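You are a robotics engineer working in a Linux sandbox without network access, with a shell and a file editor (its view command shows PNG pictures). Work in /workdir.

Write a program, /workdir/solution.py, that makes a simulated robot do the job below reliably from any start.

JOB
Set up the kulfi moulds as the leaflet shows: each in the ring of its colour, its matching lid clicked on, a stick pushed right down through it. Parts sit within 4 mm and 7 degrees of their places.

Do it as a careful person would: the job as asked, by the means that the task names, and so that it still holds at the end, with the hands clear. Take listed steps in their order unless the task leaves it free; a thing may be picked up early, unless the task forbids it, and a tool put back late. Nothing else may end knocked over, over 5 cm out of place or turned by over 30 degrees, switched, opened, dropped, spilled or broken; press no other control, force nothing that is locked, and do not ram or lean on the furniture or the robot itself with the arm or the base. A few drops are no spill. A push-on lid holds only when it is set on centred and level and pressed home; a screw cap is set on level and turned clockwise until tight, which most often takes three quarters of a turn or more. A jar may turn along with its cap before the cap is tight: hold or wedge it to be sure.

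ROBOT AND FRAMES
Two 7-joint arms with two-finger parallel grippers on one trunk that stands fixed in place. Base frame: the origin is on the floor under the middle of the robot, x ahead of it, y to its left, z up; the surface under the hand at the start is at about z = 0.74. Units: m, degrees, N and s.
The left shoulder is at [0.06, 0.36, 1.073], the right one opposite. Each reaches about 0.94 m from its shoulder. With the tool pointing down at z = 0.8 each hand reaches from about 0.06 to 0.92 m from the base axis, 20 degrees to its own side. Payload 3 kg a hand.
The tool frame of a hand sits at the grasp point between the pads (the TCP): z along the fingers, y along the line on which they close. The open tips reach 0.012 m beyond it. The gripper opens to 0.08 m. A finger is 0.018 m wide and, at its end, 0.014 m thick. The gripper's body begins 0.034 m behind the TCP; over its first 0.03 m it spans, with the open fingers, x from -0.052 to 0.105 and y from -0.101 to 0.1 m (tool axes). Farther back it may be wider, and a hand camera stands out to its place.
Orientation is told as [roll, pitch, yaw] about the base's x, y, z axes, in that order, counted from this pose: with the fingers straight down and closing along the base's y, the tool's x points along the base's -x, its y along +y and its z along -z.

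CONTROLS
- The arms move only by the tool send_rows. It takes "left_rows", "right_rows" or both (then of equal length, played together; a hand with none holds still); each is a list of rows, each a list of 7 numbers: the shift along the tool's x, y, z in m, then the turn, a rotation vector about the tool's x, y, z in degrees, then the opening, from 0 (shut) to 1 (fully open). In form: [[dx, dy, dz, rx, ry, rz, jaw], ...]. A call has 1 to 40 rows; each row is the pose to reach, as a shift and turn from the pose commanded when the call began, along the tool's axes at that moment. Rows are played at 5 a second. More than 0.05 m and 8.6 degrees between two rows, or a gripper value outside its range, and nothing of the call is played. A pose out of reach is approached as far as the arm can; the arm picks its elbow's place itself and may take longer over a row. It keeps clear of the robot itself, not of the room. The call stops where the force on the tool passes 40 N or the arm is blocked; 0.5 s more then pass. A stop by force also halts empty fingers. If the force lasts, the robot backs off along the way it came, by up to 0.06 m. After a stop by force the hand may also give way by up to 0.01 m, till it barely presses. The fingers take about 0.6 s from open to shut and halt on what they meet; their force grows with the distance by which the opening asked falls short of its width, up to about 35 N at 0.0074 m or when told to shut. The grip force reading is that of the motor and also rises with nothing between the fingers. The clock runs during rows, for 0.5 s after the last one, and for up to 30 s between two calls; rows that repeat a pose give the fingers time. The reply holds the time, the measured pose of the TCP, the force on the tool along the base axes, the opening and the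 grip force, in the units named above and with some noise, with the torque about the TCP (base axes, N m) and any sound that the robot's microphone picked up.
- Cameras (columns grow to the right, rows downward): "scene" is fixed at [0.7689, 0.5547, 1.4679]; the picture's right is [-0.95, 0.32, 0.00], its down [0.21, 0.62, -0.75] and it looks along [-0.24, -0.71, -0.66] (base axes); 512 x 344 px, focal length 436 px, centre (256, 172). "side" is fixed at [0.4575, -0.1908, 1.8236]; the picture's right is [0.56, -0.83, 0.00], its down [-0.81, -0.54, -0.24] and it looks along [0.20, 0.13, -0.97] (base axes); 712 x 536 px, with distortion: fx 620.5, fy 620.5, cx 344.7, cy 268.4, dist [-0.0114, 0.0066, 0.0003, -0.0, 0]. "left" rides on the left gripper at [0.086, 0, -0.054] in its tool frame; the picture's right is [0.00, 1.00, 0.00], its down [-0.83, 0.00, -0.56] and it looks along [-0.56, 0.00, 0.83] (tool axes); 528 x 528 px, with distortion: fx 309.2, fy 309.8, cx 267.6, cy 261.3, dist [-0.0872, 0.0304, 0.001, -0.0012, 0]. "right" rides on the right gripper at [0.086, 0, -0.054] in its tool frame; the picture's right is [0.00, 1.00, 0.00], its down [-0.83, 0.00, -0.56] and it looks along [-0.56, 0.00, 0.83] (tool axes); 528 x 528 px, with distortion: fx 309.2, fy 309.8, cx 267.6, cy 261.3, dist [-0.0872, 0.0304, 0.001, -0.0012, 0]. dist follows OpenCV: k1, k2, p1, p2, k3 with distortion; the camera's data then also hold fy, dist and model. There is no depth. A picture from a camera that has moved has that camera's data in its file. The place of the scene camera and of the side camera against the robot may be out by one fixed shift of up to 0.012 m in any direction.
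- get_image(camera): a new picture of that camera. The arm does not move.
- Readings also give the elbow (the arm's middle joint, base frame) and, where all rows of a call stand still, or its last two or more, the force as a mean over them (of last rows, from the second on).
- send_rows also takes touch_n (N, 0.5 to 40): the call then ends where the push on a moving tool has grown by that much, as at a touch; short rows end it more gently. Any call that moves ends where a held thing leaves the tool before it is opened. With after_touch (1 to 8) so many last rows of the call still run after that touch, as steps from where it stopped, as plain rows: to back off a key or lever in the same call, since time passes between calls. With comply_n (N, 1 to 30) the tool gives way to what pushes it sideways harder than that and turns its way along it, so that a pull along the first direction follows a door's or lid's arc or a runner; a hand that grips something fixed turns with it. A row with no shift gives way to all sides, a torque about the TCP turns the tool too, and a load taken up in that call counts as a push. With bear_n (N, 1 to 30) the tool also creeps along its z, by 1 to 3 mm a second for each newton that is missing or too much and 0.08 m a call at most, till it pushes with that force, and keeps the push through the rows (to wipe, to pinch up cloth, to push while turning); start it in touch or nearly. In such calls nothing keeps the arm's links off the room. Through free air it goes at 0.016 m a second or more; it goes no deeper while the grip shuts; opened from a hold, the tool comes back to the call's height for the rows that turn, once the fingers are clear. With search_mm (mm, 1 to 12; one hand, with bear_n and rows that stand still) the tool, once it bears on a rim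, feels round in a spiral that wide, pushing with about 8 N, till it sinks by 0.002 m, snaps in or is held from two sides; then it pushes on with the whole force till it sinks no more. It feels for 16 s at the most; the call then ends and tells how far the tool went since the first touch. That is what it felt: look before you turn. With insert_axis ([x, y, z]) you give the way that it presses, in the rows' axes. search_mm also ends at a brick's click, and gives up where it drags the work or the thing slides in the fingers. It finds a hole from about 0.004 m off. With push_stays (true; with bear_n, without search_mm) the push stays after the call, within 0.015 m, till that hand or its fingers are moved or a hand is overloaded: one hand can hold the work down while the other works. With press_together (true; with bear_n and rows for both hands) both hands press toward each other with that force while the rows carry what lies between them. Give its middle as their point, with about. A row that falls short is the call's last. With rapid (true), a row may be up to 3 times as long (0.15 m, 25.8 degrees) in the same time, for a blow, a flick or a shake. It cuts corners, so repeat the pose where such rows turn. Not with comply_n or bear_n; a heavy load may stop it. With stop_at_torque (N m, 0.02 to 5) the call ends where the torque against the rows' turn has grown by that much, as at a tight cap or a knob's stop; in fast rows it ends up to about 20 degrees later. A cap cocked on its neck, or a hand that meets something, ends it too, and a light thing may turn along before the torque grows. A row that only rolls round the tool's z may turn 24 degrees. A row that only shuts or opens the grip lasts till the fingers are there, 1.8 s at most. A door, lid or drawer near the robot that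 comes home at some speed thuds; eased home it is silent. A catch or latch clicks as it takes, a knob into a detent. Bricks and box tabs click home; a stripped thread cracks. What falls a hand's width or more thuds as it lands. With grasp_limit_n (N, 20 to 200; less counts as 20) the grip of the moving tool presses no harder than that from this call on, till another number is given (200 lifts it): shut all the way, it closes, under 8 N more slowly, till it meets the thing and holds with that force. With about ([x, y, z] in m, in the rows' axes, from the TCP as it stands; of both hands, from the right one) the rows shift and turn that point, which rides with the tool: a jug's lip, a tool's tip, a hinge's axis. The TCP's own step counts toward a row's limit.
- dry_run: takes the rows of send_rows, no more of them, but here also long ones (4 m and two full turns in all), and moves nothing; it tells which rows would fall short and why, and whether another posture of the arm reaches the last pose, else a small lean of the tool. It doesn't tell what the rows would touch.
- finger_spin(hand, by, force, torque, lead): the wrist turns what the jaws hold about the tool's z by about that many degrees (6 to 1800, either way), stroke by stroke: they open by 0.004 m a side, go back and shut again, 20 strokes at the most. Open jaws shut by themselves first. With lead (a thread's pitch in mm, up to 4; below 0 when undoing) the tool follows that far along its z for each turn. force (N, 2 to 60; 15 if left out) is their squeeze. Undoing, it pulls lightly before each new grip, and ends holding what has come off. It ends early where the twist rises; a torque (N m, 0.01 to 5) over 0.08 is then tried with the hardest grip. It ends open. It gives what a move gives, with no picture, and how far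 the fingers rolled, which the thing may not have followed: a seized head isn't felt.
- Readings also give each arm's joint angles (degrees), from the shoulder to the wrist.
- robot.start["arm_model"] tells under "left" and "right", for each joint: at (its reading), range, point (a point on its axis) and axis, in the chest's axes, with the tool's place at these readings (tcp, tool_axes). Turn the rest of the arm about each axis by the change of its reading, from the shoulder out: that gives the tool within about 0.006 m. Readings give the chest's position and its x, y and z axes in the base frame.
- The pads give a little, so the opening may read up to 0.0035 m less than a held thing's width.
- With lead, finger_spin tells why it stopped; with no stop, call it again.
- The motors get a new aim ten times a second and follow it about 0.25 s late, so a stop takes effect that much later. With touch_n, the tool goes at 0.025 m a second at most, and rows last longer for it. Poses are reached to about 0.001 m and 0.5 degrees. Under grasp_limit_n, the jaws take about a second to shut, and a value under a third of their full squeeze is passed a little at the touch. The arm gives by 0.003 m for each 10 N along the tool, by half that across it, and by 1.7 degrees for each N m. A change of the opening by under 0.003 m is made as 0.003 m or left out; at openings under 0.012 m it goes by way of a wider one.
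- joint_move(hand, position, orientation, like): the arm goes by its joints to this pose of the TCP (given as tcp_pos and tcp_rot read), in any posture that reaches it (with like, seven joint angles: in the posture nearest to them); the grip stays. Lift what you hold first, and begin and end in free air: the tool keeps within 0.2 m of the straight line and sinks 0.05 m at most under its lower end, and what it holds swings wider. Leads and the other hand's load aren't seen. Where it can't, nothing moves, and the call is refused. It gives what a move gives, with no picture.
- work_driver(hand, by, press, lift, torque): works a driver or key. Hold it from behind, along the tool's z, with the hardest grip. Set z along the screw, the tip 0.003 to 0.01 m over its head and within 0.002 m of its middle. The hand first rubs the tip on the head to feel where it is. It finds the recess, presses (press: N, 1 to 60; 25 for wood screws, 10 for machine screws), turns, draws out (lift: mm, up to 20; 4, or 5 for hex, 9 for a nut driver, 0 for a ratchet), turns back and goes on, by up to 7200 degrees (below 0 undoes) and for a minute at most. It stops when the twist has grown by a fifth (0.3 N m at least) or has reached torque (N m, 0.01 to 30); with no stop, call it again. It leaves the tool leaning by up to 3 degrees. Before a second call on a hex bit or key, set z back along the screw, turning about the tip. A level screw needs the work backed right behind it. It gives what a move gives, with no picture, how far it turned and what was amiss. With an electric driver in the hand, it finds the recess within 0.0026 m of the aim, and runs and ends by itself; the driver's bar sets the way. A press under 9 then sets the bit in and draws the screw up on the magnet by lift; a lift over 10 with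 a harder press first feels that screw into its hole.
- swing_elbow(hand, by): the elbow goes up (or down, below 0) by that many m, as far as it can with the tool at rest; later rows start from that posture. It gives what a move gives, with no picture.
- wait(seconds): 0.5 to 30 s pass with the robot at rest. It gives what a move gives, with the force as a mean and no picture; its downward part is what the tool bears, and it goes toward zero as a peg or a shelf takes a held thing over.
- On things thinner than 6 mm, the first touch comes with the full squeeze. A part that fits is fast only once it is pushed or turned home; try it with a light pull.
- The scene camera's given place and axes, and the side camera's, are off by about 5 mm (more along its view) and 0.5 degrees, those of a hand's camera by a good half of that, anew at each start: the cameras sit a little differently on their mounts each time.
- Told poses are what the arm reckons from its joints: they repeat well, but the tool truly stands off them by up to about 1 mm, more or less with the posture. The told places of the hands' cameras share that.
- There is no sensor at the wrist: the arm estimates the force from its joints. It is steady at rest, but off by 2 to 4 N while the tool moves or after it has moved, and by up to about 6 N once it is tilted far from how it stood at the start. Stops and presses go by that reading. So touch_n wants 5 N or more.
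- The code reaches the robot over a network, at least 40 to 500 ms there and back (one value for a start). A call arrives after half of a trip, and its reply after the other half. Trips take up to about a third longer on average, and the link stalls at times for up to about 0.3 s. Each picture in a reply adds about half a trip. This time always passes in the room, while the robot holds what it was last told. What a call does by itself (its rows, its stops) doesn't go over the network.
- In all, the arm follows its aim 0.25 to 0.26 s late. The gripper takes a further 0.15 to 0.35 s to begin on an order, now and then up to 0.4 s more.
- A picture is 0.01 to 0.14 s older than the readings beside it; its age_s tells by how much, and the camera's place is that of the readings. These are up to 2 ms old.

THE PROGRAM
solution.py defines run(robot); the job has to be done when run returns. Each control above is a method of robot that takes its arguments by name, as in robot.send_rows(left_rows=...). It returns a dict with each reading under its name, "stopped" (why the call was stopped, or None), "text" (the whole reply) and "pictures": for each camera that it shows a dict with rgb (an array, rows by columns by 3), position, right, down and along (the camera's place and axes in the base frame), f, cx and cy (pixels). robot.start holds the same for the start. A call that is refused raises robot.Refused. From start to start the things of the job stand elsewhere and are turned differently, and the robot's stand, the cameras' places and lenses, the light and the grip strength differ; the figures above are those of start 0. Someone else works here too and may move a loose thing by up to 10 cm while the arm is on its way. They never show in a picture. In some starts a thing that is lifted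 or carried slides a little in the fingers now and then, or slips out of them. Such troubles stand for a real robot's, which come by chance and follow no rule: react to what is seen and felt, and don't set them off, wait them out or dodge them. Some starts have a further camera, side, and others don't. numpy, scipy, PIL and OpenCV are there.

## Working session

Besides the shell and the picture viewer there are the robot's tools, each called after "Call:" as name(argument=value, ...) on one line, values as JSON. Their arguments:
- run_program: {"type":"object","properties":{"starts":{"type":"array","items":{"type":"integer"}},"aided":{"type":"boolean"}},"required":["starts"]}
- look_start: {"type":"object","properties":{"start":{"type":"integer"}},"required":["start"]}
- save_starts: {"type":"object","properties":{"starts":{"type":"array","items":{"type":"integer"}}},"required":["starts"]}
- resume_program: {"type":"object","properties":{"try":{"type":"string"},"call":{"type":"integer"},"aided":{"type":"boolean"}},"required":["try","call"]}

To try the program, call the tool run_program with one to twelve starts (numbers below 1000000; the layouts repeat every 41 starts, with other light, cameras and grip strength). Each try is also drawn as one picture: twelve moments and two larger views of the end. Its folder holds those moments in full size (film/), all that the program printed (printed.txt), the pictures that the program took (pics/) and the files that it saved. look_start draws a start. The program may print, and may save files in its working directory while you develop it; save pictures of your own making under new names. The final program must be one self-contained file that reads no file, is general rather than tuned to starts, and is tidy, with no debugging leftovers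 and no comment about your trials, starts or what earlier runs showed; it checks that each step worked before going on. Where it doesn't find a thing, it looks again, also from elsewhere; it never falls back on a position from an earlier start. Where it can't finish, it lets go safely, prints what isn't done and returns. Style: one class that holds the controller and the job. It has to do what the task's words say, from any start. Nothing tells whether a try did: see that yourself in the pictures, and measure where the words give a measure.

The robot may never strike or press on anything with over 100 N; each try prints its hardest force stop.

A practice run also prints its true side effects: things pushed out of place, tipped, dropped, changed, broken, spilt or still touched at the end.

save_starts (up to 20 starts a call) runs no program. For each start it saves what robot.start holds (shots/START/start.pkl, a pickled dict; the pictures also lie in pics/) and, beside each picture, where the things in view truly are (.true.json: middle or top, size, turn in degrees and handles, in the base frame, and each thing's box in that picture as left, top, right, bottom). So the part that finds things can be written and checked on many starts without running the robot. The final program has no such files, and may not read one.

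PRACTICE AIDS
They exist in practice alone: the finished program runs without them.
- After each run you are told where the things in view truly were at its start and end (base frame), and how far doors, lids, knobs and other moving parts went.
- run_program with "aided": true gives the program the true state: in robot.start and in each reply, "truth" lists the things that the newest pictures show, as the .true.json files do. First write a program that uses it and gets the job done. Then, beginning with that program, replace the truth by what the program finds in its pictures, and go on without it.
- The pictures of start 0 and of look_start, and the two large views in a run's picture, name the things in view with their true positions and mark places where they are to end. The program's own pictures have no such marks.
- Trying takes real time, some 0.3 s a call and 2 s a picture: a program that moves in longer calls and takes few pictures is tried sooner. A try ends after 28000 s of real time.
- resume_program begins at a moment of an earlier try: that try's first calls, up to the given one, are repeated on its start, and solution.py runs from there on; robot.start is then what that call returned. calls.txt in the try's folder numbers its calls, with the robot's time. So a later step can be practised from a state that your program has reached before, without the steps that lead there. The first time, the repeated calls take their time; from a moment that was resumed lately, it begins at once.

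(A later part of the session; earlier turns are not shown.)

```bash
cd /workdir; sed -n 348,413p src/a_head.py; cat src/b_see.py
```

```text
def in_work_space(point):
    return np.all((WORK_SPACE[0] < point) & (point < WORK_SPACE[1]))


def sample(image, pixels, outside=0.0):
    """Interpolates an image at an array of pixel places."""
    grid = np.atleast_2d(pixels).astype(np.float32)
    grid = grid.reshape(grid.shape[0], -1, 2)
    values = cv2.remap(image, grid, None, cv2.INTER_LINEAR, borderValue=outside)
    return values.reshape(pixels.shape[:-1] + image.shape[2:])


def painted(view, point_sets, grow=0):
    """A mask of the picture's pixels that some convex point sets cover."""
    mask = np.zeros(view.hidden.shape, np.uint8)
    for points in point_sets:
        if ((points - view.position) @ view.axes[:, 2]).min() > 0.01:
            hull = cv2.convexHull(np.round(project(view, points) * 8).astype(np.int32))
            cv2.fillConvexPoly(mask, hull, 1, shift=3)
    if grow:
        mask = cv2.dilate(mask, cv2.getStructuringElement(cv2.MORPH_ELLIPSE, (2 * grow + 1,) * 2))
    return mask.astype(np.float32)


def without(view, parts):
    """The view with the pixels that some parts cover hidden as well."""
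    covered = painted(view, [solid for part in parts for solid in solids(part, 16)], 2)
    return changed(view, hidden=np.maximum(view.hidden, covered))


def cropped(view, points, margin):
    """The window of a view round some points."""
    pixels, size = project(view, points), np.array(view.hidden.shape[::-1])
    low = np.clip(pixels.min(axis=0) - margin, 0, size - 2).astype(int)
    high = np.clip(pixels.max(axis=0) + margin, low + 2, size).astype(int)
    window = np.s_[low[1]:high[1], low[0]:high[0]]
    return changed(view, centre=view.centre - low, hidden=view.hidden[window], value=view.value[window],
                   masks={colour: mask[window] for colour, mask in view.masks.items()})


def thin_lines(view):
    """How much each pixel looks like part of a thin bamboo-coloured line."""
    levels = np.clip(view.features + np.float32([80, 80, 0]), 0, 255).astype(np.uint8)
    contrast = np.linalg.norm(levels.astype(np.float32) - cv2.medianBlur(levels, 21), axis=2)
    return np.clip((contrast - 2.0) / 10.0, 0.0, 1.0) * view.masks["bamboo"]


def loop_normals(pixels):
    """Outward normals along a closed convex curve in a picture."""
    tangents = np.roll(pixels, -1, axis=0) - np.roll(pixels, 1, axis=0)
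    normals = unit(tangents[:, ::-1] * [1.0, -1.0])
    return normals * np.sign(((pixels - pixels.mean(axis=0)) * normals).sum())


def outline(view, kind, foot, axis):
    """Points on a part's silhouette, and their outward normals in the picture."""
    hulls = [solid[cv2.convexHull(project(view, solid).astype(np.float32), returnPoints=False).ravel()]
             for solid in solid_points(kind, foot, axis)]
    spacing, least = (5.0, 0.25) if kind == "stick" else (3.5, 0.0)
    points, normals = [], []
    for hull in hulls:
        ends = np.vstack([hull, hull[:1]])
        steps = np.maximum(np.linalg.norm(np.diff(project(view, ends), axis=0), axis=1) / spacing, least)
        along = np.concatenate([[0.0], np.cumsum(steps)])
        at = np.linspace(0.0, along[-1], int(np.clip(along[-1], 12, 200)), endpoint=False)
class KulfiJob:
    """The robot's controller, what it knows of the scene, and the job."""

    def __init__(self, robot):
        self.robot = robot
        self.reading = robot.start
        self.arms = {hand: self.describe_arm(hand) for hand in HANDS}
        self.rack = None
        self.order = []
        self.fixtures = []
        self.holder_yaw = 0.0
        self.parts = []
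        self.side_views = []
        self.chance = np.random.default_rng(0)

    def describe_arm(self, hand):
        """The arm's dimensions from its model, and the state kept for its hand."""
        model = self.robot.start["arm_model"][hand]
        points, tcp = np.array(model["point"]), np.array(model["tcp"])
        along = np.array(model["tool_axes"][2])
        wrist = tcp - points[5]
        return SimpleNamespace(
            shoulder=points[1] + self.robot.start["chest position"],
            span=np.linalg.norm(points[3] - points[1]) + np.linalg.norm(points[4] - points[3]),
            length=wrist @ along, offset=np.linalg.norm(np.cross(wrist, along)),
            side=1.0 if hand == "left" else -1.0, roll_range=model["range"][6],
            yaw=0.0, opening=FULL_OPENING, squeeze=200, parked=False, held=None, grasp=None, grip=None, setbacks=0,
            mounts=[], gains=[], camera_error=np.zeros(6))

    # ---------------------------------------------------------------- pictures

    def look(self, hand):
        return self.make_view(hand, self.robot.get_image(camera=hand)["pictures"][hand])

    def make_view(self, hand, picture):
        """Prepares a hand camera's picture: colour masks, edge features, hidden pixels and poses."""
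        image = self.balanced(hand, cv2.GaussianBlur(picture["rgb"].astype(np.float32), (0, 0), 0.7))
        hue, saturation, value = hue_planes(image)
        masks = {colour: (hue > low) & (hue < high) & (saturation > least) & (value > 8)
                 for colour, (low, high, least) in HUES.items()}
        reddish = hue + 40.0 * saturation > 25.0
        masks["red"] &= reddish
        masks["pink"] &= ~reddish
        wood = wooden(image)
        red, green, blue = cv2.split(image)
        hidden = np.ones(hue.shape, np.float32)
        hidden[5:-5, 5:-5] = 0.0
        view = SimpleNamespace(
            told=(np.array(picture["position"], float),
                  np.array([picture["right"], picture["down"], picture["along"]], float).T),
            focal=np.array([picture["f"], picture.get("fy", picture["f"])]),
            centre=np.array([picture["cx"], picture["cy"]]),
            distortion=np.array(picture.get("dist", np.zeros(5)), float),
            masks={colour: mask.astype(np.float32) for colour, mask in masks.items()},
            features=cv2.merge([red - green, green - blue, (red + green + blue) / 4.5])
            * np.float32(110.0 / np.median(value)),
            value=value / np.median(value[wood] if wood.sum() > 1000 else value), hidden=hidden)
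        view.position, view.axes = view.told
        self.mount_view(hand, view)
        return view

    def balanced(self, hand, image):
        """A picture without its camera's colour cast, which the gripper's body tells roughly and the board well."""
        gains = self.arms[hand].gains
        gain = np.median(gains, axis=0) if gains else gain_for(image[-12:-2, 100:-100], BODY_RGB)
        for _ in range(3):
            wood = wooden(image * gain)
            if wood.mean() < 0.08:
                break
            gain = gain_for(image[wood], WOOD_RGB)
        else:
            gains.append(gain)
        return image * (np.median(gains, axis=0) if gains else gain)

    def mount_view(self, hand, view):
        """Gives a hand camera's view its corrected pose and the tool's, and hides the fingers."""
        arm = self.arms[hand]
        position, axes = self.measured(hand)
        arm.mounts.append(np.column_stack([axes.T @ view.axes, axes.T @ (view.position - position)]))
        mount = np.mean(arm.mounts, axis=0)
        view.tool = view.axes @ mount[:, :3].T
        view.tcp = view.position - view.tool @ mount[:, 3]
        view.position, view.axes = self.true_camera(view, arm.camera_error)
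        if arm.held:
            self.carry_along(hand, view.tcp, view.tool)
        corners = [np.array(list(itertools.product(*zip(*box))))
                   for box in finger_boxes(self.reading[hand + "_grip_width"])]
        corners.append(np.array(list(itertools.product((-0.02, 0.02), (-0.1, 0.1), (-0.06, -0.036)))))
        fingers = painted(view, [view.tcp + box @ view.tool.T for box in corners], grow=3)
        view.hidden = np.maximum(view.hidden, fingers)

    @staticmethod
    def true_camera(view, error):
        position, axes = view.told
        return position + axes @ error[:3], axes @ turned(error[3:])

    # ---------------------------------------------------------------- the rack

    @staticmethod
    def ring_centres(rack):
        """The six rings' centres for a rack pose [x, y, yaw]."""
        return (np.append(rack[:2], PLATE) + RING_SLOTS[:, :1] * heading(rack[2])
                + RING_SLOTS[:, 1:] * heading(rack[2] + 90.0))

    def seat(self, part):
        """Where the foot of a part belongs."""
        return np.append(self.ring_centres(self.rack)[part.ring, :2], SHAPES[part.kind].seat)

    def spot_rack(self, views):
        """Seeks the grid of six coloured rings, and reads each ring's colour."""
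        cell = 0.003
        xs, ys = (np.arange(low, high, cell) for low, high in WORK_SPACE.T[:2])
        plane = np.stack(np.broadcast_arrays(xs[:, None], ys, PLATE), axis=-1)
        distance = cell * np.hypot(*np.mgrid[-12:13, -12:13])
        band, hole = np.abs(distance - 0.026) < 0.004, distance < 0.016
        kernel = (band / band.sum() - hole / hole.sum()).astype(np.float32)
        ringness = np.zeros((len(COLOURS),) + plane.shape[:2], np.float32)
        for view in views:
            pixels = project(view, plane)
            for layer, colour in zip(ringness, COLOURS):
                np.maximum(layer, cv2.filter2D(sample(view.masks[colour], pixels), -1, kernel), out=layer)
        any_ring, best = ringness.max(axis=0), (0.0, None, None)
        for yaw in np.arange(-90.0, 90.0, 3.0):
            slots = np.round(self.ring_centres([0.0, 0.0, yaw])[:, :2] / cell).astype(int)
            total = sum(np.roll(any_ring, -slot, axis=(0, 1)) for slot in slots) / len(slots)
            i, j = np.unravel_index(total.argmax(), total.shape)
            if total[i, j] > best[0]:
                best = (total[i, j], np.array([xs[i], ys[j], yaw]), slots + [i, j])
        if best[0] < 0.45:
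            return False
        self.rack = best[1]
        if not self.order:
            shares = ringness[:, best[2][:, 0], best[2][:, 1]].T
            self.order = [COLOURS[k] for k in linear_sum_assignment(shares, maximize=True)[1]]
        return True

    def fit_rack(self, views, reaches, camera_error=None):
        """Refines the rack's pose on the rings' edges; given a camera error, refines that too."""
        centre = np.append(self.rack[:2], PLATE)
        rings = [circle(ring, UP, RING_RADIUS, 40) for ring in self.ring_centres(self.rack)]

        def pixels(view, ring, x):
            if camera_error is not None:
                view.position, view.axes = self.true_camera(view, camera_error + x[5:])
            return project(view, centre + [x[0], x[1], 0.0] + (ring - centre) @ turned(x[2:5]).T)

        def marks(x):
            return [(view, loop_normals(pixels(view, ring, x)), colour,
                     lambda x, view=view, ring=ring: pixels(view, ring, x))
                    for view in views for ring, colour in zip(rings, self.order)]

        spread = [0.01, 0.01, 0.0003, 0.0003, 0.05] + [0.003] * 3 + [0.005] * 3
        x, support = fit_edges(marks, spread[:5] if camera_error is None else spread, reaches)
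        if support < 0.45:
            return False
        self.rack = self.rack + [x[0], x[1], np.degrees(x[4])]
        if camera_error is not None:
            camera_error += x[5:]
        return True

    # ---------------------------------------------------------------- the parts

    def in_state(self, *states):
        return [part for part in self.parts if part.state in states]

    def unblocked(self, view, part):
        """The view with the parts hidden that are held or may stand before this one."""
        def distance(other):
            ends = other.foot, other.foot + SHAPES[other.kind].length * other.axis
            return np.linalg.norm(max(ends, key=lambda end: end[2]) - view.position)

        return without(view, [other for other in self.in_state("loose", "held", "set") if other.name != part.name and (
            other.state == "held" or part.foot is not None and other.kind != "stick"
            and distance(other) < distance(part) and np.linalg.norm(middle(other) - middle(part)) > 0.03)])

    def unexplained(self, view, part, states=("set",)):
        """Like unblocked, with the part's ring and other parts of its colour hidden too."""
        view = without(self.unblocked(view, part), [other for other in self.in_state(*states)
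                                                    if other.colour == part.colour and other.name != part.name])
        for centre, colour in zip(self.ring_centres(self.rack), self.order):
            if colour == part.colour:
                ring = (painted(view, [circle(centre, UP, RING_RADIUS + 0.002)], 2)
                        - painted(view, [circle(centre, UP, RING_RADIUS - 0.014)]))
                view.hidden = np.maximum(view.hidden, ring)
        return view

    def locate_standing(self, views, part, near=np.inf, least=0.62):
        """Seeks a mould or lid that stands on the board; where it is found, notes its pose."""
        best, best_score, tried = None, least, []
        rival_kind = "lid" if part.kind == "mould" else "mould"
        for view in views:
            view = self.unexplained(view, changed(part, foot=None))
            for pixel in patches(view, part.colour):
                guess = stand_on_patch(view, part, pixel)
                if (near < np.inf and np.linalg.norm(guess.foot - part.foot) > near
                        or any(np.linalg.norm(guess.foot - foot) < 0.003 for foot in tried)):
                    continue
                tried.append(guess.foot)
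                open_views = [self.unexplained(other, guess) for other in views]
                score = agreement(open_views, guess)
                if score > best_score and score > agreement(
                        open_views, stand_on_patch(view, changed(part, kind=rival_kind), pixel)):
                    best, best_score = guess, score
        return best is not None and self.note(
            part, fit_loose([self.unblocked(view, best) for view in views], best, 0.008), 0.4)

    @staticmethod
    def note(part, fitted, least_support):
        """Takes over the pose of a fit that enough edges support."""
        if fitted.support < least_support:
            return False
        part.foot, part.axis = fitted.foot, fitted.axis
        if part.state == "lost":
            part.state = "loose"
        return True

    def patch_guesses(self, views, part):
        """Poses of any attitude in which a mould or lid explains patches seen in several views."""
        known = ("loose", "set")
        sightings = [[(view, pixel) for pixel in patches(self.unexplained(view, changed(part, foot=None), known),
                                                         part.colour)] for view in views]
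        pairs = [pair for lists in itertools.combinations(sightings, 2) for pair in itertools.product(*lists)]
        centres, axes, half = [], directions(70), SHAPES[part.kind].length / 2.0
        for centre, miss in sorted(map(triangulate, pairs), key=lambda found: found[1]):
            if miss > 0.008 or not in_work_space(centre) or any(np.linalg.norm(centre - old) < 0.03 for old in centres):
                continue
            centres.append(centre)
            guesses = [changed(part, foot=centre - half * axis, axis=axis) for axis in axes]
            open_views = [self.unexplained(view, guesses[0], known) for view in views]
            scores = np.array([agreement(open_views, guess) for guess in guesses])
            for _ in range(2):
                if scores.max() > 0.2:
                    guess = guesses[scores.argmax()]
                    scores[np.abs(axes @ guess.axis) > 0.7] = 0.0
                    climbed = [climb(open_views, start) for start in (guess, reversed_part(guess))]
                    yield from (guess for guess in climbed if agreement(open_views, guess) > 0.5)

    def doubt(self, part):
        """What speaks against a supposed stick: that it floats, or lies within the rack or a fixture."""
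        if part.kind != "stick":
            return 0.0
        buried = np.maximum(*column_offsets(middle(part)[None], self.obstacles([]))).min() < -0.003
        return 0.12 * (lowest(part) > BOARD + 0.004) + 0.3 * buried

    def locate_tumbled(self, views, part, place):
        """Seeks a part in any attitude, at any height; where it is found, notes its pose."""
        if part.kind == "stick":
            blank = changed(part, foot=None)
            guesses = stick_guesses([self.unexplained(view, blank, ("loose", "set")) for view in views], part, place)
        else:
            guesses = self.patch_guesses(views, part)
        fits = [fit_part([self.unblocked(view, guess) for view in views], guess,
                         0.006 * np.eye(3), 0.1 * crosswise(guess.axis)) for guess in guesses]
        fits = [changed(fit, support=fit.support - self.doubt(fit)) for fit in fits if lowest(fit) > TABLE - 0.005]
        return bool(fits) and self.note(part, max(fits, key=lambda fit: fit.support + 0.05 * fit.axis[2]), 0.5)

    def spot_standing_sticks(self, views):
        """The upright sticks, outside the rack, that several views agree on."""
        cell, shape = 0.002, SHAPES["stick"]
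        xs, ys = (np.arange(centre - 0.3, centre + 0.3, cell) for centre in self.rack[:2])
        votes, voters = np.zeros((len(xs), len(ys))), np.zeros((len(xs), len(ys)))
        for view in views:
            lines = thin_lines(view)
            for share in [*np.linspace(0.35, 0.96, 7), 1.06, 1.12]:
                level = np.stack(np.broadcast_arrays(xs[:, None], ys, BOARD + share * shape.length), axis=-1)
                pixels = project(view, level)
                shown = 1.0 - sample(view.hidden, pixels, outside=1.0)
                votes += shown * sample(lines, pixels) * (1.0 if share < 1.0 else -1.0)
                voters += shown * (share < 1.0)
        score, sticks = cv2.GaussianBlur(votes / (voters + 5.0), (0, 0), 0.7), []
        for centre in self.ring_centres(self.rack):
            score[np.hypot(xs[:, None] - centre[0], ys - centre[1]) < RING_PITCH * 0.75] = 0.0
        while len(sticks) < len(COLOURS) and score.max() > 0.3:
            i, j = np.unravel_index(score.argmax(), score.shape)
            score[np.hypot(xs[:, None] - xs[i], ys - ys[j]) < 0.028] = 0.0
            guess = SimpleNamespace(kind="stick", colour="bamboo", foot=np.array([xs[i], ys[j], BOARD]), axis=UP)
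            stick = fit_standing_stick(views, guess, 0.003)
            if stick.support > 0.45 and (not self.fixtures or clearance(stick, self.fixtures[:1]) < -0.004):
                sticks.append(stick)
        return sticks
```

```bash
cd /workdir; cat src/c_move.py
```

```text
    # ---------------------------------------------------------------- motion

    def measured(self, hand):
        """The tool's position, and its axes as columns."""
        turn = Rotation.from_euler("xyz", self.reading[hand + "_tcp_rot"], degrees=True)
        return np.array(self.reading[hand + "_tcp_pos"]), turn.as_matrix() @ TOOL_DOWN

    def pose(self, hand):
        position, axes = self.measured(hand)
        yaw = bearing(axes[:, 1]) - 90.0
        yaw += 360.0 * round((self.arms[hand].yaw - yaw) / 360.0)
        return np.array([*position, yaw, np.degrees(np.arctan2(axes[:, 2] @ heading(yaw), -axes[2, 2]))])

    def height(self, hand):
        return self.reading[hand + "_tcp_pos"][2]

    def push(self, hand):
        """The upward force on the tool."""
        return self.reading[hand + "_contact_force"][2]

    def send(self, hand, rows, **options):
        """Plays rows of shift and turn, and tells whether they were stopped."""
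        arm = self.arms[hand]
        rows = [[*map(float, row), arm.opening / FULL_OPENING] for row in rows]
        self.reading = self.robot.send_rows(**{hand + "_rows": rows}, **options)
        arm.yaw = self.pose(hand)[3]
        for holder in HANDS:
            if self.arms[holder].held:
                self.carry_along(holder, *self.measured(holder))
                self.check_hold(holder)
        return bool(self.reading["stopped"])

    def carry_along(self, hand, position, axes):
        """Places the held part according to a pose of the tool."""
        arm = self.arms[hand]
        arm.held.foot, arm.held.axis = position + axes @ arm.grip[0], axes @ arm.grip[1]

    def note_grip(self, hand, part, position, axes):
        """Takes over how a held part was seen to lie, with the tool in some pose."""
        self.arms[hand].grip = ((part.foot - position) @ axes, part.axis @ axes)
        self.carry_along(hand, position, axes)

    def check_hold(self, hand):
        arm = self.arms[hand]
        if (self.reading[hand + "_grip_width"] < 0.5 * arm.grasp.hold.width
                or "left the tool" in (self.reading["stopped"] or "")):
            part, arm.held = arm.held, None
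            part.state = "lost"
            raise RuntimeError(f"the {part.name} slipped out of the fingers")

    def follow(self, hand, way, step=0.035):
        """Moves through free air along some poses, and checks that the last one is reached."""
        poses = [self.pose(hand)]
        for goal in way:
            change = goal - poses[-1]
            count = max(np.linalg.norm(change[:3]) / step, np.linalg.norm(change[3:]) / 8.0, 1.0)
            poses.extend(np.linspace(poses[-1], goal, int(np.ceil(count)) + 1)[1:])
        poses = poses[1:] + poses[-1:]
        while poses:
            (position, axes), start = self.measured(hand), self.pose(hand)
            batch = poses[:1] + list(itertools.takewhile(lambda pose: np.abs(pose - start)[3:].sum() < 130.0, poses[1:32]))
            poses = poses[len(batch):]
            rows = np.array([[*(axes.T @ (pose[:3] - position)),
                              *Rotation.from_matrix(axes.T @ tool_axes(pose)).as_rotvec(degrees=True)] for pose in batch])
            lead_in = int(max(np.linalg.norm(rows[0, :3]) / 0.048, np.linalg.norm(rows[0, 3:]) / 8.5))
            rows = np.vstack([np.linspace(np.zeros(6), rows[0], lead_in + 2)[1:-1], rows])
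            if self.send(hand, rows, grasp_limit_n=self.arms[hand].squeeze):
                raise RuntimeError("the arm was stopped on its way")
        miss = self.pose(hand) - way[-1]
        if np.linalg.norm(miss[:3]) > 0.005 or np.abs(miss[3:]).max() > 3.0:
            raise RuntimeError("the arm fell short")

    def shift(self, hand, vector, step=0.005, **options):
        """Shifts the commanded pose without turning it, and tells whether that was stopped."""
        count = int(np.clip(np.ceil(np.linalg.norm(vector) / step), 1, 38))
        local = self.measured(hand)[1].T @ vector
        shares = np.minimum(np.arange(1, count + 3) / count, 1.0)
        return self.send(hand, [[*(share * local), 0.0, 0.0, 0.0] for share in shares], **options)

    def travel(self, hand, goal):
        self.make_ready(hand)
        self.go_over(hand, goal)

    def make_ready(self, hand):
        """Takes the other hand out of the way, and this arm out of a twisted posture."""
        self.park(other_hand(hand))
        if self.twist(hand) > 60.0:
            self.untwist(hand)

    def twist(self, hand):
        """How far the upper arm is rolled out of its usual posture."""
        return abs(self.reading[hand + "_joint angles"][2])

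    def park(self, hand):
        """Takes a hand to its own side."""
        arm = self.arms[hand]
        if not arm.parked:
            if self.twist(hand) > 45.0:
                self.untwist(hand)
            self.go_over(hand, np.array([0.40, 0.45 * arm.side, 1.05, 0.0, 0.0]))
            arm.parked = True

    def untwist(self, hand):
        """Brings an arm back to its usual posture, at a place where its upper arm stands upright."""
        arm = self.arms[hand]
        place = np.array([0.57, 0.40 * arm.side, 1.08, 0.0, 0.0])
        with contextlib.suppress(RuntimeError, self.robot.Refused):
            self.go_over(hand, place)
        if self.height(hand) > 0.98:
            with contextlib.suppress(self.robot.Refused):
                self.reading = self.robot.joint_move(hand=hand, position=place[:3].tolist(), orientation=[0.0, 0.0, 0.0],
                                                     like=list(self.robot.start[hand + "_joint angles"]))
                arm.yaw = 0.0

    def go_over(self, hand, goal):
        """Goes up, across and down to a pose."""
        self.arms[hand].parked = False
        start = self.pose(hand)
        change = goal - start
        count = int(np.ceil(max(np.linalg.norm(change[:2]) / 0.032, np.linalg.norm(change[3:]) / 7.5, 1.0)))
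        way = np.linspace(start, goal, count + 1)
        height = max(self.clear_height(hand, pose) for pose in way)
        way[:, 2] = np.linspace(max(start[2], height), max(goal[2], height), count + 1)
        if way[0, 2] > start[2] + 0.004:
            self.follow(hand, [self.within_reach(hand, way[0])], step=0.025)
        self.follow(hand, [self.within_reach(hand, pose) for pose in way[1:]])
        if way[-1, 2] > goal[2] + 0.001:
            self.follow(hand, [self.within_reach(hand, goal)], step=0.015)

    def grip(self, part, grasp):
        """Shuts the fingers on a part, which lines up with them, and checks that they hold it."""
        hand, arm, hold = grasp.hand, self.arms[grasp.hand], grasp.hold
        arm.opening, arm.squeeze = 0.0, SHAPES[part.kind].squeeze
        for _ in range(3):
            self.send(hand, np.zeros((5, 6)), grasp_limit_n=arm.squeeze)
            if self.reading[hand + "_grasp_force"] > 14.0:
                break
        if abs(self.reading[hand + "_grip_width"] - hold.width) > min(0.005, 0.5 * hold.width):
            self.release(hand, grasp_opening(grasp))
            self.back_off(part, grasp, f"the fingers did not close on the {part.name}")
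        arm.held, arm.grasp, arm.grip = part, grasp, pinched(part, *self.measured(hand))
        part.state, part.jammed, part.tried, arm.setbacks = "held", False, [], 0

    def back_off(self, part, grasp, reason):
        """Gives up a grasp; a loose part has to be looked for anew."""
        if part.state == "loose":
            part.state = "lost"
        self.shift(grasp.hand, LOW_HOVER * way_out(part, grasp), step=0.01)
        raise RuntimeError(reason)

    def release(self, hand, opening):
        arm = self.arms[hand]
        if arm.held:
            arm.held.state, arm.held = "loose", None
        arm.opening = opening
        for _ in range(3):
            self.send(hand, np.zeros((3, 6)))
            if self.reading[hand + "_grip_width"] > opening - 0.002:
                return

    def unload(self, hand, slack):
        """Eases off till the tool barely presses."""
        for _ in range(4):
            excess = self.push(hand) - slack - 2.0
            if excess < 2.0:
                return
            self.shift(hand, ARM_GIVE * excess * UP, step=0.004)

    # ---------------------------------------------------------------- planning

    def stretch(self, hand, pose):
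        """How far a pose takes the wrist from the shoulder, less the arm's full span."""
        arm, along = self.arms[hand], tool_axes(pose)[:, 2]
        reach = pose[:3] - arm.length * along - arm.shoulder
        return np.linalg.norm(reach - arm.offset * unit(reach - (reach @ along) * along)) - arm.span

    def within_reach(self, hand, pose):
        """The pose, drawn toward the shoulder as far as needed."""
        inward = unit((self.arms[hand].shoulder - pose[:3]) * [1.0, 1.0, 0.0])
        for _ in range(3):
            pose = shifted(pose, inward * max(self.stretch(hand, pose) + SPARE_REACH, 0.0))
        return pose

    def facing(self, hand, point):
        """The yaw from a shoulder to a point."""
        return bearing(point[:2] - self.arms[hand].shoulder[:2])

    def obstacles(self, parts):
        """Some parts, the fixtures and the rack as columns."""
        rack = [] if self.rack is None else [[*self.rack, *RACK_HALF_SIZE, 0.0, PLATE]]
        return [column for part in parts for column in columns(part)] + self.fixtures + rack + [FLOOR]

    def neighbours(self, part):
        """The other parts that stand or lie somewhere, and are not set in one ring with this one."""
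        return [other for other in self.in_state("loose", "set") if other.name != part.name
                and not (other.state == part.state == "set" and other.ring == part.ring)]

    def clear_height(self, hand, pose):
        """The least height at which the hand and its load pass safely over all beneath a pose."""
        arm = self.arms[hand]
        points = pose[:3] + hand_points(round(max(arm.opening, self.reading[hand + "_grip_width"]), 2)) @ tool_axes(pose).T
        if arm.held:
            load = pose[:3] + np.vstack(solid_points(arm.held.kind, *arm.grip, 12)) @ tool_axes(pose).T
            points = np.vstack([points, load - 0.5 * SHAPES[arm.held.kind].top.depths[0] * UP])
        beside, above = column_offsets(points, self.obstacles(self.in_state("loose", "set")))
        over_moulds = points[:, 2].min() - BOARD - SHAPES["mould"].length
        return pose[2] + TRAVEL_GAP - min(above[beside < TRAVEL_GAP].min(), over_moulds)

    def pose_cost(self, hand, pose, opening, rise, parts, movable=(), least_gap=LEAST_GAP):
        """How awkward a working pose among some parts is, to be reached by the way rise.

        Also returns those of the movable parts that would have to make room first.
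        """
        arm = self.arms[hand]
        spare = -max(self.stretch(hand, pose), self.stretch(hand, shifted(pose, rise)))
        roll = arm.side * (pose[3] - self.facing(hand, pose))
        margin = 12.0 + 1.2 * abs(pose[4] * np.sin(np.radians(roll)))
        if spare < SPARE_REACH or not arm.roll_range[0] + margin < roll < arm.roll_range[1] - margin:
            return np.inf, []
        points = pose[:3] + hand_points(opening) @ tool_axes(pose).T
        if points[hand_points(opening)[:, 2] < -0.04, 2].min() < BOARD + 0.008:
            return np.inf, []
        beside, above = column_offsets(points, self.obstacles(parts))
        gaps = np.hypot(np.maximum(beside, 0.0), np.maximum(above, 0.0)).min(axis=0)
        owners = [part for part in parts for _ in SHAPES[part.kind].pieces]
        blockers = {part.name: part for part, gap in zip(owners, gaps) if gap < 0.0035 and part.name in movable}
        gap = np.delete(gaps, [k for k, part in enumerate(owners) if part.name in blockers]).min()
        if gap < least_gap:
            return np.inf, []
        return ((0.012 / min(gap, 0.016)) ** 2 + max(0.0, 0.035 - spare) / 0.01 + abs(roll) / 120.0
                + DETOUR_COST * len(blockers), list(blockers.values()))

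    def grasp_cost(self, part, grasp, movable=(), least_gap=LEAST_GAP):
        """The pose cost of a grasp, and for a fallen part that of swinging it into other things.

        For a fallen stick, the fingertips may touch what it lies on.
        """
        pose, parts = grasp_pose(part, grasp), self.neighbours(part)
        cost, blockers = self.pose_cost(grasp.hand, shifted(pose, 0.005 * UP * (grasp.hold is SHAPES["stick"].base)),
                                        grasp_opening(grasp), HOVER * way_out(part, grasp), parts, movable, least_gap)
        if cost < np.inf and grasp.hold is SHAPES[part.kind].base:
            tool = pose[:3], tool_axes(pose)
            others = self.obstacles([other for other in parts if all(other is not blocker for blocker in blockers)])
            squeeze = min(clearance(part, others), 0.002) - clearance(carried(part, pinched(part, *tool), *tool), others)
            cost += max(squeeze, 0.0) / 0.001 if squeeze < 0.005 else np.inf
        return cost, blockers

    def best_placing(self, hand, part, grip):
        """The cost and yaw of the easiest way to set a gripped part in its place."""
        shape = SHAPES[part.kind]
        parts = [other for other in self.neighbours(part) if other.state != "set" or other.ring != part.ring]
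        return min((self.pose_cost(hand, holding_pose(grip, self.seat(part), yaw), shape.top.release,
                                   shape.rise * UP, parts)[0] + abs(yaw - self.arms[hand].yaw) / 240.0, yaw)
                   for yaw in YAWS)

    @staticmethod
    def misgiving(part, hand, yaw, tilt):
        """A cost for each time that a part was approached in much this way."""
        return 2.0 * sum(way[0] == hand and abs(way[1] - yaw) < 15.0 and abs(way[2] - tilt) < 10.0 for way in part.tried)

    def grasps(self, part, scatter):
        """The ways to take a part, on a grid or scattered round it, each with a cost for how it lies in the fingers.

        Fingers that shut aslant on a stick may do so aside of it, and so sweep it out into the open.
        """
        shape, upright = SHAPES[part.kind], lean(part.axis) < 20.0
        holds = ([(shape.top, rank) for rank in range(len(shape.top.depths) if part.state == "set" else 1)]
                 + [(shape.base, rank) for rank in range(len(shape.base.depths)) if not upright])
        hands = [hand for hand in HANDS if not self.arms[hand].held]
        ends = [part, reversed_part(part)] if part.kind == "stick" and not upright else [part]
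        yaws = YAWS if upright else YAWS + bearing(part.axis) % 10.0
        for (hold, rank), end, yaw, tilt in itertools.product(holds, ends, yaws, TILTS):
            slide, yaw, tilt = [0.0, yaw, tilt] + scatter * self.chance.uniform(-1.0, 1.0, 3) * [0.06, 5.0, 3.5]
            axis = end.axis @ tool_axes([0.0, 0.0, 0.0, yaw, tilt])
            grasp = SimpleNamespace(hold=hold, depth=hold.depths[rank], yaw=yaw, tilt=tilt, aside=0.0,
                                    pitch=pitch(axis), reverse=end is not part)
            twist = np.degrees(np.arcsin(abs(axis[1])))
            cost = abs(tilt) / 8.0 + (twist / 15.0) ** 2 + 0.7 * rank
            if hold is shape.top:
                fits = twist < 12.0 and abs(grasp.pitch) < 30.0
                cost += 2.0 * np.sin(np.radians(yaw - self.holder_yaw)) ** 4 * (part.kind == "stick")
            else:
                grasp.depth += slide * shape.length
                fits = (twist < 35.0 and (part.kind == "stick" or abs(grasp.pitch) > HAND_OVER_PITCH)
                        and clears_palm(end, grasp))
                if fits:
                    pose = grasp_pose(end, grasp)
                    passes = can_pass(part.kind, pinched(end, pose[:3], tool_axes(pose)))
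                    cost += HAND_OVER_COST + DETOUR_COST * (not passes)
            asides = (0.0, 0.011, -0.011, 0.022, -0.022) if part.kind == "stick" and twist > 12.0 else (0.0,)
            for aside, hand in itertools.product(asides, hands) if fits else ():
                effort = 0.7 * self.arms[hand].parked + abs(yaw - self.arms[hand].yaw) / 240.0
                yield changed(grasp, hand=hand, aside=aside,
                              cost=cost + abs(aside) / 0.01 + effort + self.misgiving(part, hand, yaw, tilt))

    def plan(self, part, movable, scatter=0.0):
        """Chooses the grasp that makes taking and setting a part easiest, and names what is in its way."""
        @functools.lru_cache(maxsize=None)
        def placing(hand, angle):
            return min(self.best_placing(hand, part, top_grip(part.kind, angle))[0], DETOUR_COST)

        best, least = None, np.inf
        for grasp in sorted(self.grasps(part, scatter), key=lambda grasp: grasp.cost):
            if grasp.cost + 1.0 > least:
                break
            cost, blockers = self.grasp_cost(reversed_part(part) if grasp.reverse else part, grasp, movable)
            cost += grasp.cost
            if cost < least and grasp.hold is SHAPES[part.kind].top:
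                cost += placing(grasp.hand, round(grasp.pitch / 3.5) * 3.5)
            if cost < least:
                best, least = changed(grasp, blockers=blockers), cost
        return best

    def plan_closely(self, part, movable):
        """Tries grasps between those of the grid, for a part in a tight place."""
        return next(filter(None, (self.plan(part, movable, scatter=1.0) for _ in range(6))), None)

    def drag_ways(self, part):
        """The level ways along which a part can slide to a freer place, the best first."""
        centre = middle(part)
        room = functools.partial(clearance, part, self.obstacles(self.neighbours(part)))

        def worth(way):
            remoteness = min(np.linalg.norm((centre + way - arm.shoulder)[:2]) for arm in self.arms.values())
            return min(room(way), 0.06) - 0.1 * np.linalg.norm(way) - 0.3 * max(abs(remoteness - 0.55) - 0.12, 0.0)

        ways = [length * heading(bearing(part.axis) + angle) for angle in (0, 8, -8, 20, -20, 45, -45, 90)
                for length in (0.03, -0.03, 0.06, -0.06, 0.10, -0.10, 0.15, -0.15)]
        rolls = part.kind != "lid" and abs(part.axis[2]) < 0.9
        here = np.zeros(3)
        return sorted((way for way in ways if (not rolls or abs(np.cross(way, part.axis)[2]) < 0.022)
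                       and worth(way) > worth(here) - 0.008
                       and all(room(share * way) > min(room(here), 0.0) - 0.004 for share in np.linspace(0.1, 1.0, 10))),
                      key=worth, reverse=True)

    def plan_drag(self, part, edge=0.0):
        """Chooses a hand, its opening, a pose in which a fingertip presses on a part, and the way to draw it.

        edge is how far from its middle the fingertip bears.
        """
        parts, starts = self.neighbours(part), []

        def cost(hand, pose, opening):
            return self.pose_cost(hand, pose, opening, LOW_HOVER * UP, parts, least_gap=LEAST_GAP / (4.0 if edge else 1.0))[0]

        for hand, spot, side, yaw, tilt in itertools.product(HANDS, pressing_spots(part), (0, 1, -1), YAWS, TILTS):
            pose, opening = np.array([*spot, yaw, tilt]), abs(side) * FULL_OPENING
            bearing_point = [edge or np.clip(tilt / 2000.0, -0.007, 0.007), side * (opening / 2.0 + 0.007), FINGERTIP]
            pose[:3] -= tool_axes(pose) @ bearing_point
            effort = abs(tilt) / 8.0 + 2.0 * abs(side) + self.misgiving(part, hand, yaw, tilt)
            starts.append((cost(hand, pose, opening) + effort, hand, opening, pose))
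        starts = sorted((start for start in starts if start[0] < np.inf), key=lambda start: start[0])
        for way, (_, hand, opening, pose) in itertools.product(self.drag_ways(part)[:12], starts[:80]):
            if all(cost(hand, shifted(pose, share * way), opening) < np.inf for share in np.linspace(1.0, 0.125, 8)):
                return hand, opening, pose, way
        return None
```

```bash
cd /workdir; sed -n 1,300p src/d_job.py
```

```text
    # ---------------------------------------------------------------- finding things

    def look_at(self, hand, point, yaw, tilt=-12.0, height=0.30):
        """Takes a picture with the point in the clear part of the hand camera's view."""
        pose = np.array([point[0], point[1], BOARD + height, yaw, tilt])
        pose[:3] -= heading(yaw) * (height * np.tan(np.radians(20.0 + tilt)) - 0.086)
        if not self.arms[hand].held:
            self.arms[hand].opening = FULL_OPENING
        self.travel(hand, pose)
        return self.look(hand)

    def look_round(self, hand, point, turn=0.0):
        """Takes pictures of a place from three sides."""
        facing, side = self.facing(hand, point) + turn, self.arms[hand].side
        stops = [(facing + side * yaw, height) for yaw, height in ((-100.0, 0.19), (-20.0, 0.23), (60.0, 0.19))]
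        if abs(stops[0][0] - self.arms[hand].yaw) > abs(stops[-1][0] - self.arms[hand].yaw):
            stops.reverse()
        return [self.look_at(hand, point, yaw, 0.0, height) for yaw, height in stops]

    def nearer_hand(self, point):
        return self.holder() or min(HANDS, key=lambda hand: np.linalg.norm(point[:2] - self.arms[hand].shoulder[:2])
                                    + 0.08 * self.arms[hand].parked)

    def find_rack(self, views):
        """Seeks the rack in the given views, and then from above several places."""
        places = [np.array([0.68, y]) for y in (0.0, -0.25, 0.25, -0.45, 0.45)]
        while not self.spot_rack(views):
            if not places:
                raise RuntimeError("the rack was not found")
            views = [self.look_at(self.nearer_hand(places[0]), places.pop(0), 0.0)]

    def measure_rack(self, hand, camera_error=None):
        """Measures the rack from three sides; given a camera error, refines that too."""
        for turn in (0.0, 20.0, -20.0):
            views = self.look_round(hand, self.rack, turn)
            if self.fit_rack([without(view, self.in_state("held", "set")) for view in views],
                             (12, 8, 4, 3, 2, 2), camera_error):
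                for view in views:
                    view.position, view.axes = self.true_camera(view, self.arms[hand].camera_error)
                return views
            self.find_rack(views)
        raise RuntimeError("the rack's rings could not be made out")

    def survey(self):
        """Finds the rack and all parts, and how both hand cameras really sit."""
        self.find_rack([self.make_view(hand, self.robot.start["pictures"][hand]) for hand in HANDS])
        self.parts = [SimpleNamespace(name=f"{colour} ring's {kind}", kind=kind, ring=ring, state="lost", steps=0,
                                      colour="bamboo" if kind == "stick" else colour, foot=None, axis=UP, jammed=False,
                                      stuck_at=None, tried=[])
                      for kind in SHAPES for ring, colour in enumerate(self.order)]
        views = []
        for hand in reversed(HANDS):
            views += self.measure_rack(hand, self.arms[hand].camera_error)
            views += [self.look_at(hand, self.rack[:2] + [ahead, 0.22 * self.arms[hand].side], 0.0)
                      for ahead in (0.12, -0.01)]
        self.note_sticks(views)
        for least, part in itertools.product((0.62, 0.62, 0.5), self.parts):
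            if part.kind != "stick" and part.state == "lost":
                self.locate_standing(views, part, least=least)

    def note_sticks(self, views):
        """Hands the standing sticks that are not known yet to the rings that need one."""
        known = [part for part in self.in_state("loose") if part.kind == "stick"]
        found = sorted((stick for stick in self.spot_standing_sticks(views) if all(
            np.linalg.norm(middle(stick) - middle(part)) > 0.015 for part in known)), key=lambda stick: stick.foot[1])
        for part, stick in zip([part for part in self.in_state("lost") if part.kind == "stick"], found):
            self.note(part, stick, 0.0)
        found = sorted(found + known, key=lambda stick: stick.foot[1])
        if len(found) > 3 and not self.fixtures:
            first, last = found[0].foot, found[-1].foot
            self.holder_yaw = yaw = bearing(last - first) - 90.0
            centre = (first + last) / 2.0
            self.fixtures = [[*centre[:2], yaw, 0.014, 0.12, 0.0, BOARD + HOLDER_HEIGHT]] + [
                [*(centre + (0.185 + 0.024 * step) * heading(yaw))[:2], yaw, 0.1, 0.22, 0.0,
                 TABLE + 0.04 * (step + 1)] for step in range(7)]

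    def note_entered(self, views, ring):
        """Takes note of a ring's lost parts that show in their own places, and of what must be beneath them."""
        for part in self.in_state("lost"):
            if part.ring == ring and self.sits(views, part):
                part.state, base = "loose", self.beneath(part)
                if base and base.state == "lost":
                    base.foot, base.axis, base.state = self.seat(base), UP, "set"

    def search(self, part):
        """Looks for a lost part: where it was last, and then all over the table."""
        last = self.rack[:2] if part.foot is None else middle(part)[:2]
        places = sorted((self.rack[:2] + offset for offset in SEARCH_OFFSETS), key=lambda xy: np.linalg.norm(xy - last))
        for place in [last] + places:
            for _ in range(2):
                views = self.look_round(self.nearer_hand(place), place, 20.0 * (part.steps % 3 - 1))
                if np.linalg.norm(self.seat(part)[:2] - place) < 0.12:
                    self.note_entered(views, part.ring)
                if part.kind == "stick":
                    self.note_sticks(views)
                if part.state == "lost" and not self.locate_tumbled(views, part, place):
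                    break
                if np.linalg.norm(middle(part)[:2] - place) < 0.09:
                    return
                place, part.state = middle(part)[:2], "lost"
        part.steps += MAX_STEPS // 3
        raise RuntimeError(f"the {part.name} was not found")

    def refresh(self, view, centre):
        """Checks the standing moulds and lids round a place against a view, and follows moved ones."""
        for part in self.in_state("loose"):
            if part.kind != "stick" and lean(part.axis) < 8.0 and np.linalg.norm(part.foot[:2] - centre[:2]) < 0.2:
                score, share = likeness(self.unexplained(view, part), part)
                if share > 0.6 and score < 0.45 and not self.locate_standing([view], part, 0.14) and score < 0.15:
                    part.state = "lost"

    def sight(self, hand, part):
        """Looks at a part from the hand that is about to take it; true if it is still where it was."""
        view, before = self.look(hand), middle(part)
        if part.state == "held":
            self.sight_offered(part, [*self.side_views, view])
        else:
            self.refresh(view, before)
            view = self.unblocked(view, part)
            least = 0.25 if part.kind == "stick" and lean(part.axis) > 80.0 else 0.4
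            if (part.state != "lost" and shown_share(view, part) > 0.15
                    and not self.note(part, fit_loose([view], part, 0.004), least)):
                part.state = "lost"
        return part.state != "lost" and np.linalg.norm(middle(part) - before) < 0.012

    def sight_offered(self, part, views):
        """Measures from the other hand's views how a part lies in one hand, where it may have swung round."""
        hand = self.holder()
        position, axes = self.measured(hand)

        def fit(angle, slide):
            swing = turned(np.radians(angle) * axes[:, 1])
            guess = carried(part, (part.foot + slide * part.axis - position, part.axis), position, swing)
            return fit_part(views, guess, (axes * [0.003, 0.002, 0.003]).T,
                            [0.1 * axes[:, 1], 0.02 * np.cross(axes[:, 1], guess.axis)], position, (16, 8, 4, 2, 2))

        slides = (0.0, 0.008, -0.008)
        fitted = best_fit(fit(0.0, slide) for slide in slides)
        if fitted.support < 0.54 and len(views) == 1:
            fitted = best_fit(itertools.starmap(fit, itertools.product(range(-60, 61, 15), slides)))
        if fitted.support < 0.35:
            raise RuntimeError(f"the {part.name} could not be made out in the other hand")
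        self.note_grip(hand, fitted, position, axes)

    # ---------------------------------------------------------------- taking a part

    def fetch(self, part, waiting=()):
        """Takes a part and lifts it, after putting aside what is in the way."""
        movable = [other.name for other in self.neighbours(part)
                   if other.state == "loose" and other.kind != "stick" and other.name not in waiting]
        for _ in range(8):
            if part.state == "lost":
                self.search(part)
                return
            grasp = self.plan(part, movable)
            if grasp is None and self.swap_stick(part):
                return
            grasp = grasp or self.plan_closely(part, movable)
            if grasp is None:
                self.drag(part)
                return
            if grasp.blockers:
                self.fetch(grasp.blockers[0], [*waiting, part.name])
                self.put_aside()
                continue
            if grasp.reverse:
                part.foot, part.axis = reversed_part(part).foot, -part.axis
            self.make_ready(grasp.hand)
            part.tried.append((grasp.hand, grasp.yaw, grasp.tilt))
            if self.take(part, grasp):
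                self.shift(grasp.hand, (0.04 if part.kind == "stick" else 0.015) * way_out(part, grasp), step=0.008)
                return
        raise RuntimeError(f"the {part.name} could not be approached")

    def swap_stick(self, part):
        """Leaves a stick that cannot be gripped for the last ring, if one that still stands can stand in for it."""
        spares = [other for other in self.in_state("loose")
                  if other.kind == part.kind == "stick" and other.ring > part.ring and lean(other.axis) < 20.0]
        for first, second in zip([part] + spares, spares):
            first.foot, first.axis, second.foot, second.axis = second.foot, second.axis, first.foot, first.axis
        return bool(spares)

    def take(self, part, grasp):
        """Brings the fingers round a part, looking twice on the way, and grips; false if things have changed."""
        hand = grasp.hand

        def clear():
            return self.sight(hand, part) and self.grasp_cost(part, grasp, least_gap=LEAST_GAP / 2.0)[0] < np.inf

        def hovering(distance):
            return shifted(grasp_pose(part, grasp), distance * way_out(part, grasp))

        self.arms[hand].opening = grasp_opening(grasp)
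        self.go_over(hand, hovering(HOVER))
        if not clear():
            return False
        self.follow(hand, [hovering(LOW_HOVER)], step=0.015)
        if not clear():
            return False
        self.close_in(part, grasp)
        return True

    def close_in(self, part, grasp):
        """Feels the last of the way to a part, and grips it; for a flat stick, the tips go down to what it lies on."""
        hand, goal = grasp.hand, grasp_pose(part, grasp)[:3]
        flat, slack = grasp.hold is SHAPES["stick"].base and lean(part.axis) > 80.0, self.push(hand)
        if self.shift(hand, goal - 0.004 * flat * UP - self.measured(hand)[0], step=0.002 if flat else 0.004, touch_n=7.0):
            short = self.measured(hand)[0] - goal
            if np.linalg.norm(short) > (0.012 if flat else 0.006):
                self.back_off(part, grasp, f"the hand met something on its way to the {part.name}")
            self.unload(hand, slack)
            if flat:
                part.foot = part.foot + short[2] * UP
                self.shift(hand, -0.0015 * UP)
        self.grip(part, grasp)

    def drag(self, part):
        """Draws a part that cannot be gripped where it is into the open; else it waits till another is set."""
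        plan = self.plan_drag(part) or self.plan_drag(part, 0.0075) or self.plan_drag(part, -0.0075)
        if plan is None:
            part.stuck_at = len(self.in_state("set"))
            raise RuntimeError(f"no hand can get at the {part.name}")
        hand, opening, pose, way = plan
        part.tried.append((hand, *pose[3:]))
        self.arms[hand].opening = opening
        self.travel(hand, shifted(pose, LOW_HOVER * UP))
        part.state = "lost"
        touched = self.shift(hand, -(LOW_HOVER + 0.007) * UP, step=0.004, touch_n=5.0)
        if touched and self.height(hand) < pose[2] + 0.008 + 0.018 * abs(part.axis[2]):
            self.shift(hand, -0.0014 * UP)
            self.shift(hand, way, step=0.004, touch_n=9.0)
            part.foot = part.foot + 0.5 * (self.measured(hand)[0] - pose[:3]) * [1.0, 1.0, 0.0]
        self.shift(hand, LOW_HOVER * UP, step=0.01)

    def holder(self):
        """The hand that holds a part, if any."""
        return next((hand for hand in HANDS if self.arms[hand].held), None)

    def look_aslant(self, part, grasp):
        """Takes a picture of an offered part from beside the way on which the hand will come for it."""
        self.arms[grasp.hand].opening = FULL_OPENING
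        yaw = grasp.yaw - 45.0 * self.arms[grasp.hand].side
        self.go_over(grasp.hand, np.array([*(middle(part) - 0.11 * heading(yaw) + 0.10 * UP), yaw, 28.0]))
        return self.look(grasp.hand)

    def hand_over(self):
        """Passes a part that is held by its base to the other hand, which takes it by its top end."""
        giver, taker = self.holder(), other_hand(self.holder())
        arm = self.arms[giver]
        part, top, held_at = arm.held, SHAPES[arm.held.kind].top, pitch(arm.grip[1])
        wanted = min(TILTS, key=lambda angle: self.best_placing(taker, part, top_grip(part.kind, angle))[0]
                     + abs(angle) / 8.0 + max(0.0, 84.0 - held_at - angle, held_at + angle - 170.0))
        tilt = np.clip((held_at + wanted) / 2.0, 42.0, 85.0)
        self.travel(giver, np.array([*MEETING_POINT, -90.0 * arm.side, tilt]))
        grasp = SimpleNamespace(hand=taker, hold=top, depth=top.depths[0], yaw=90.0 * arm.side, tilt=tilt, aside=0.0)
        self.side_views = [self.look_aslant(part, grasp)]
        self.sight_offered(part, self.side_views)
        if abs(pitch(arm.grip[1]) - held_at) > 15.0 or not self.take(part, grasp):
            raise RuntimeError(f"the {part.name} has shifted in the fingers")
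        arm.held = None
        self.release(giver, arm.grasp.hold.opening)
        self.shift(giver, -0.08 * self.measured(giver)[1][:, 2], step=0.01)
        self.park(giver)

    def put_aside(self):
        """Sets the held part, if any, down on a free spot of the table before the board; a stick is laid down."""
        hand = self.holder()
        if hand is None:
            return
        arm, part = self.arms[hand], self.arms[hand].held
        others = [middle(other)[:2] for other in self.neighbours(part)]
        spot = min((self.rack[:2] + [-0.19, y] for y in np.arange(-0.36, 0.37, 0.03)),
                   key=lambda xy: abs(xy[1] - 0.12 * arm.side)
                   + 10.0 * max([0.14 - np.linalg.norm(xy - other) for other in others] + [0.0]))
        upright = arm.grasp.hold is SHAPES[part.kind].top
        if part.kind == "stick":
            tilt = np.clip((pitch(arm.grip[1]) + 20.0) % 180.0 - 110.0, -28.0, 14.0)
        else:
            tilt = pitch(arm.grip[1]) if upright else min(arm.grasp.tilt, 14.0)
        pose = np.array([*spot, TABLE + 0.035, self.facing(hand, spot) - 90.0 * arm.side, tilt])
        load = carried(part, arm.grip, 0.0, tool_axes(pose))
        self.travel(hand, shifted(pose, -np.append(middle(load)[:2], lowest(load))))
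        slack = self.push(hand)
        self.shift(hand, -0.04 * UP, step=0.004, touch_n=6.0)
        self.unload(hand, slack)
        self.release(hand, arm.grasp.hold.opening)
        self.shift(hand, 0.07 * UP, step=0.015)
        if part.kind == "stick" or not upright or not self.sight(hand, part):
            part.state = "lost"

    # ---------------------------------------------------------------- setting a part

    def beneath(self, part):
        """The part that this one goes onto or into, if any."""
        index = [other.name for other in self.parts].index(part.name) - len(self.order)
        return self.parts[index] if index >= 0 else None

    def entry(self, part):
        """The middle of the opening at which a part's foot enters."""
```

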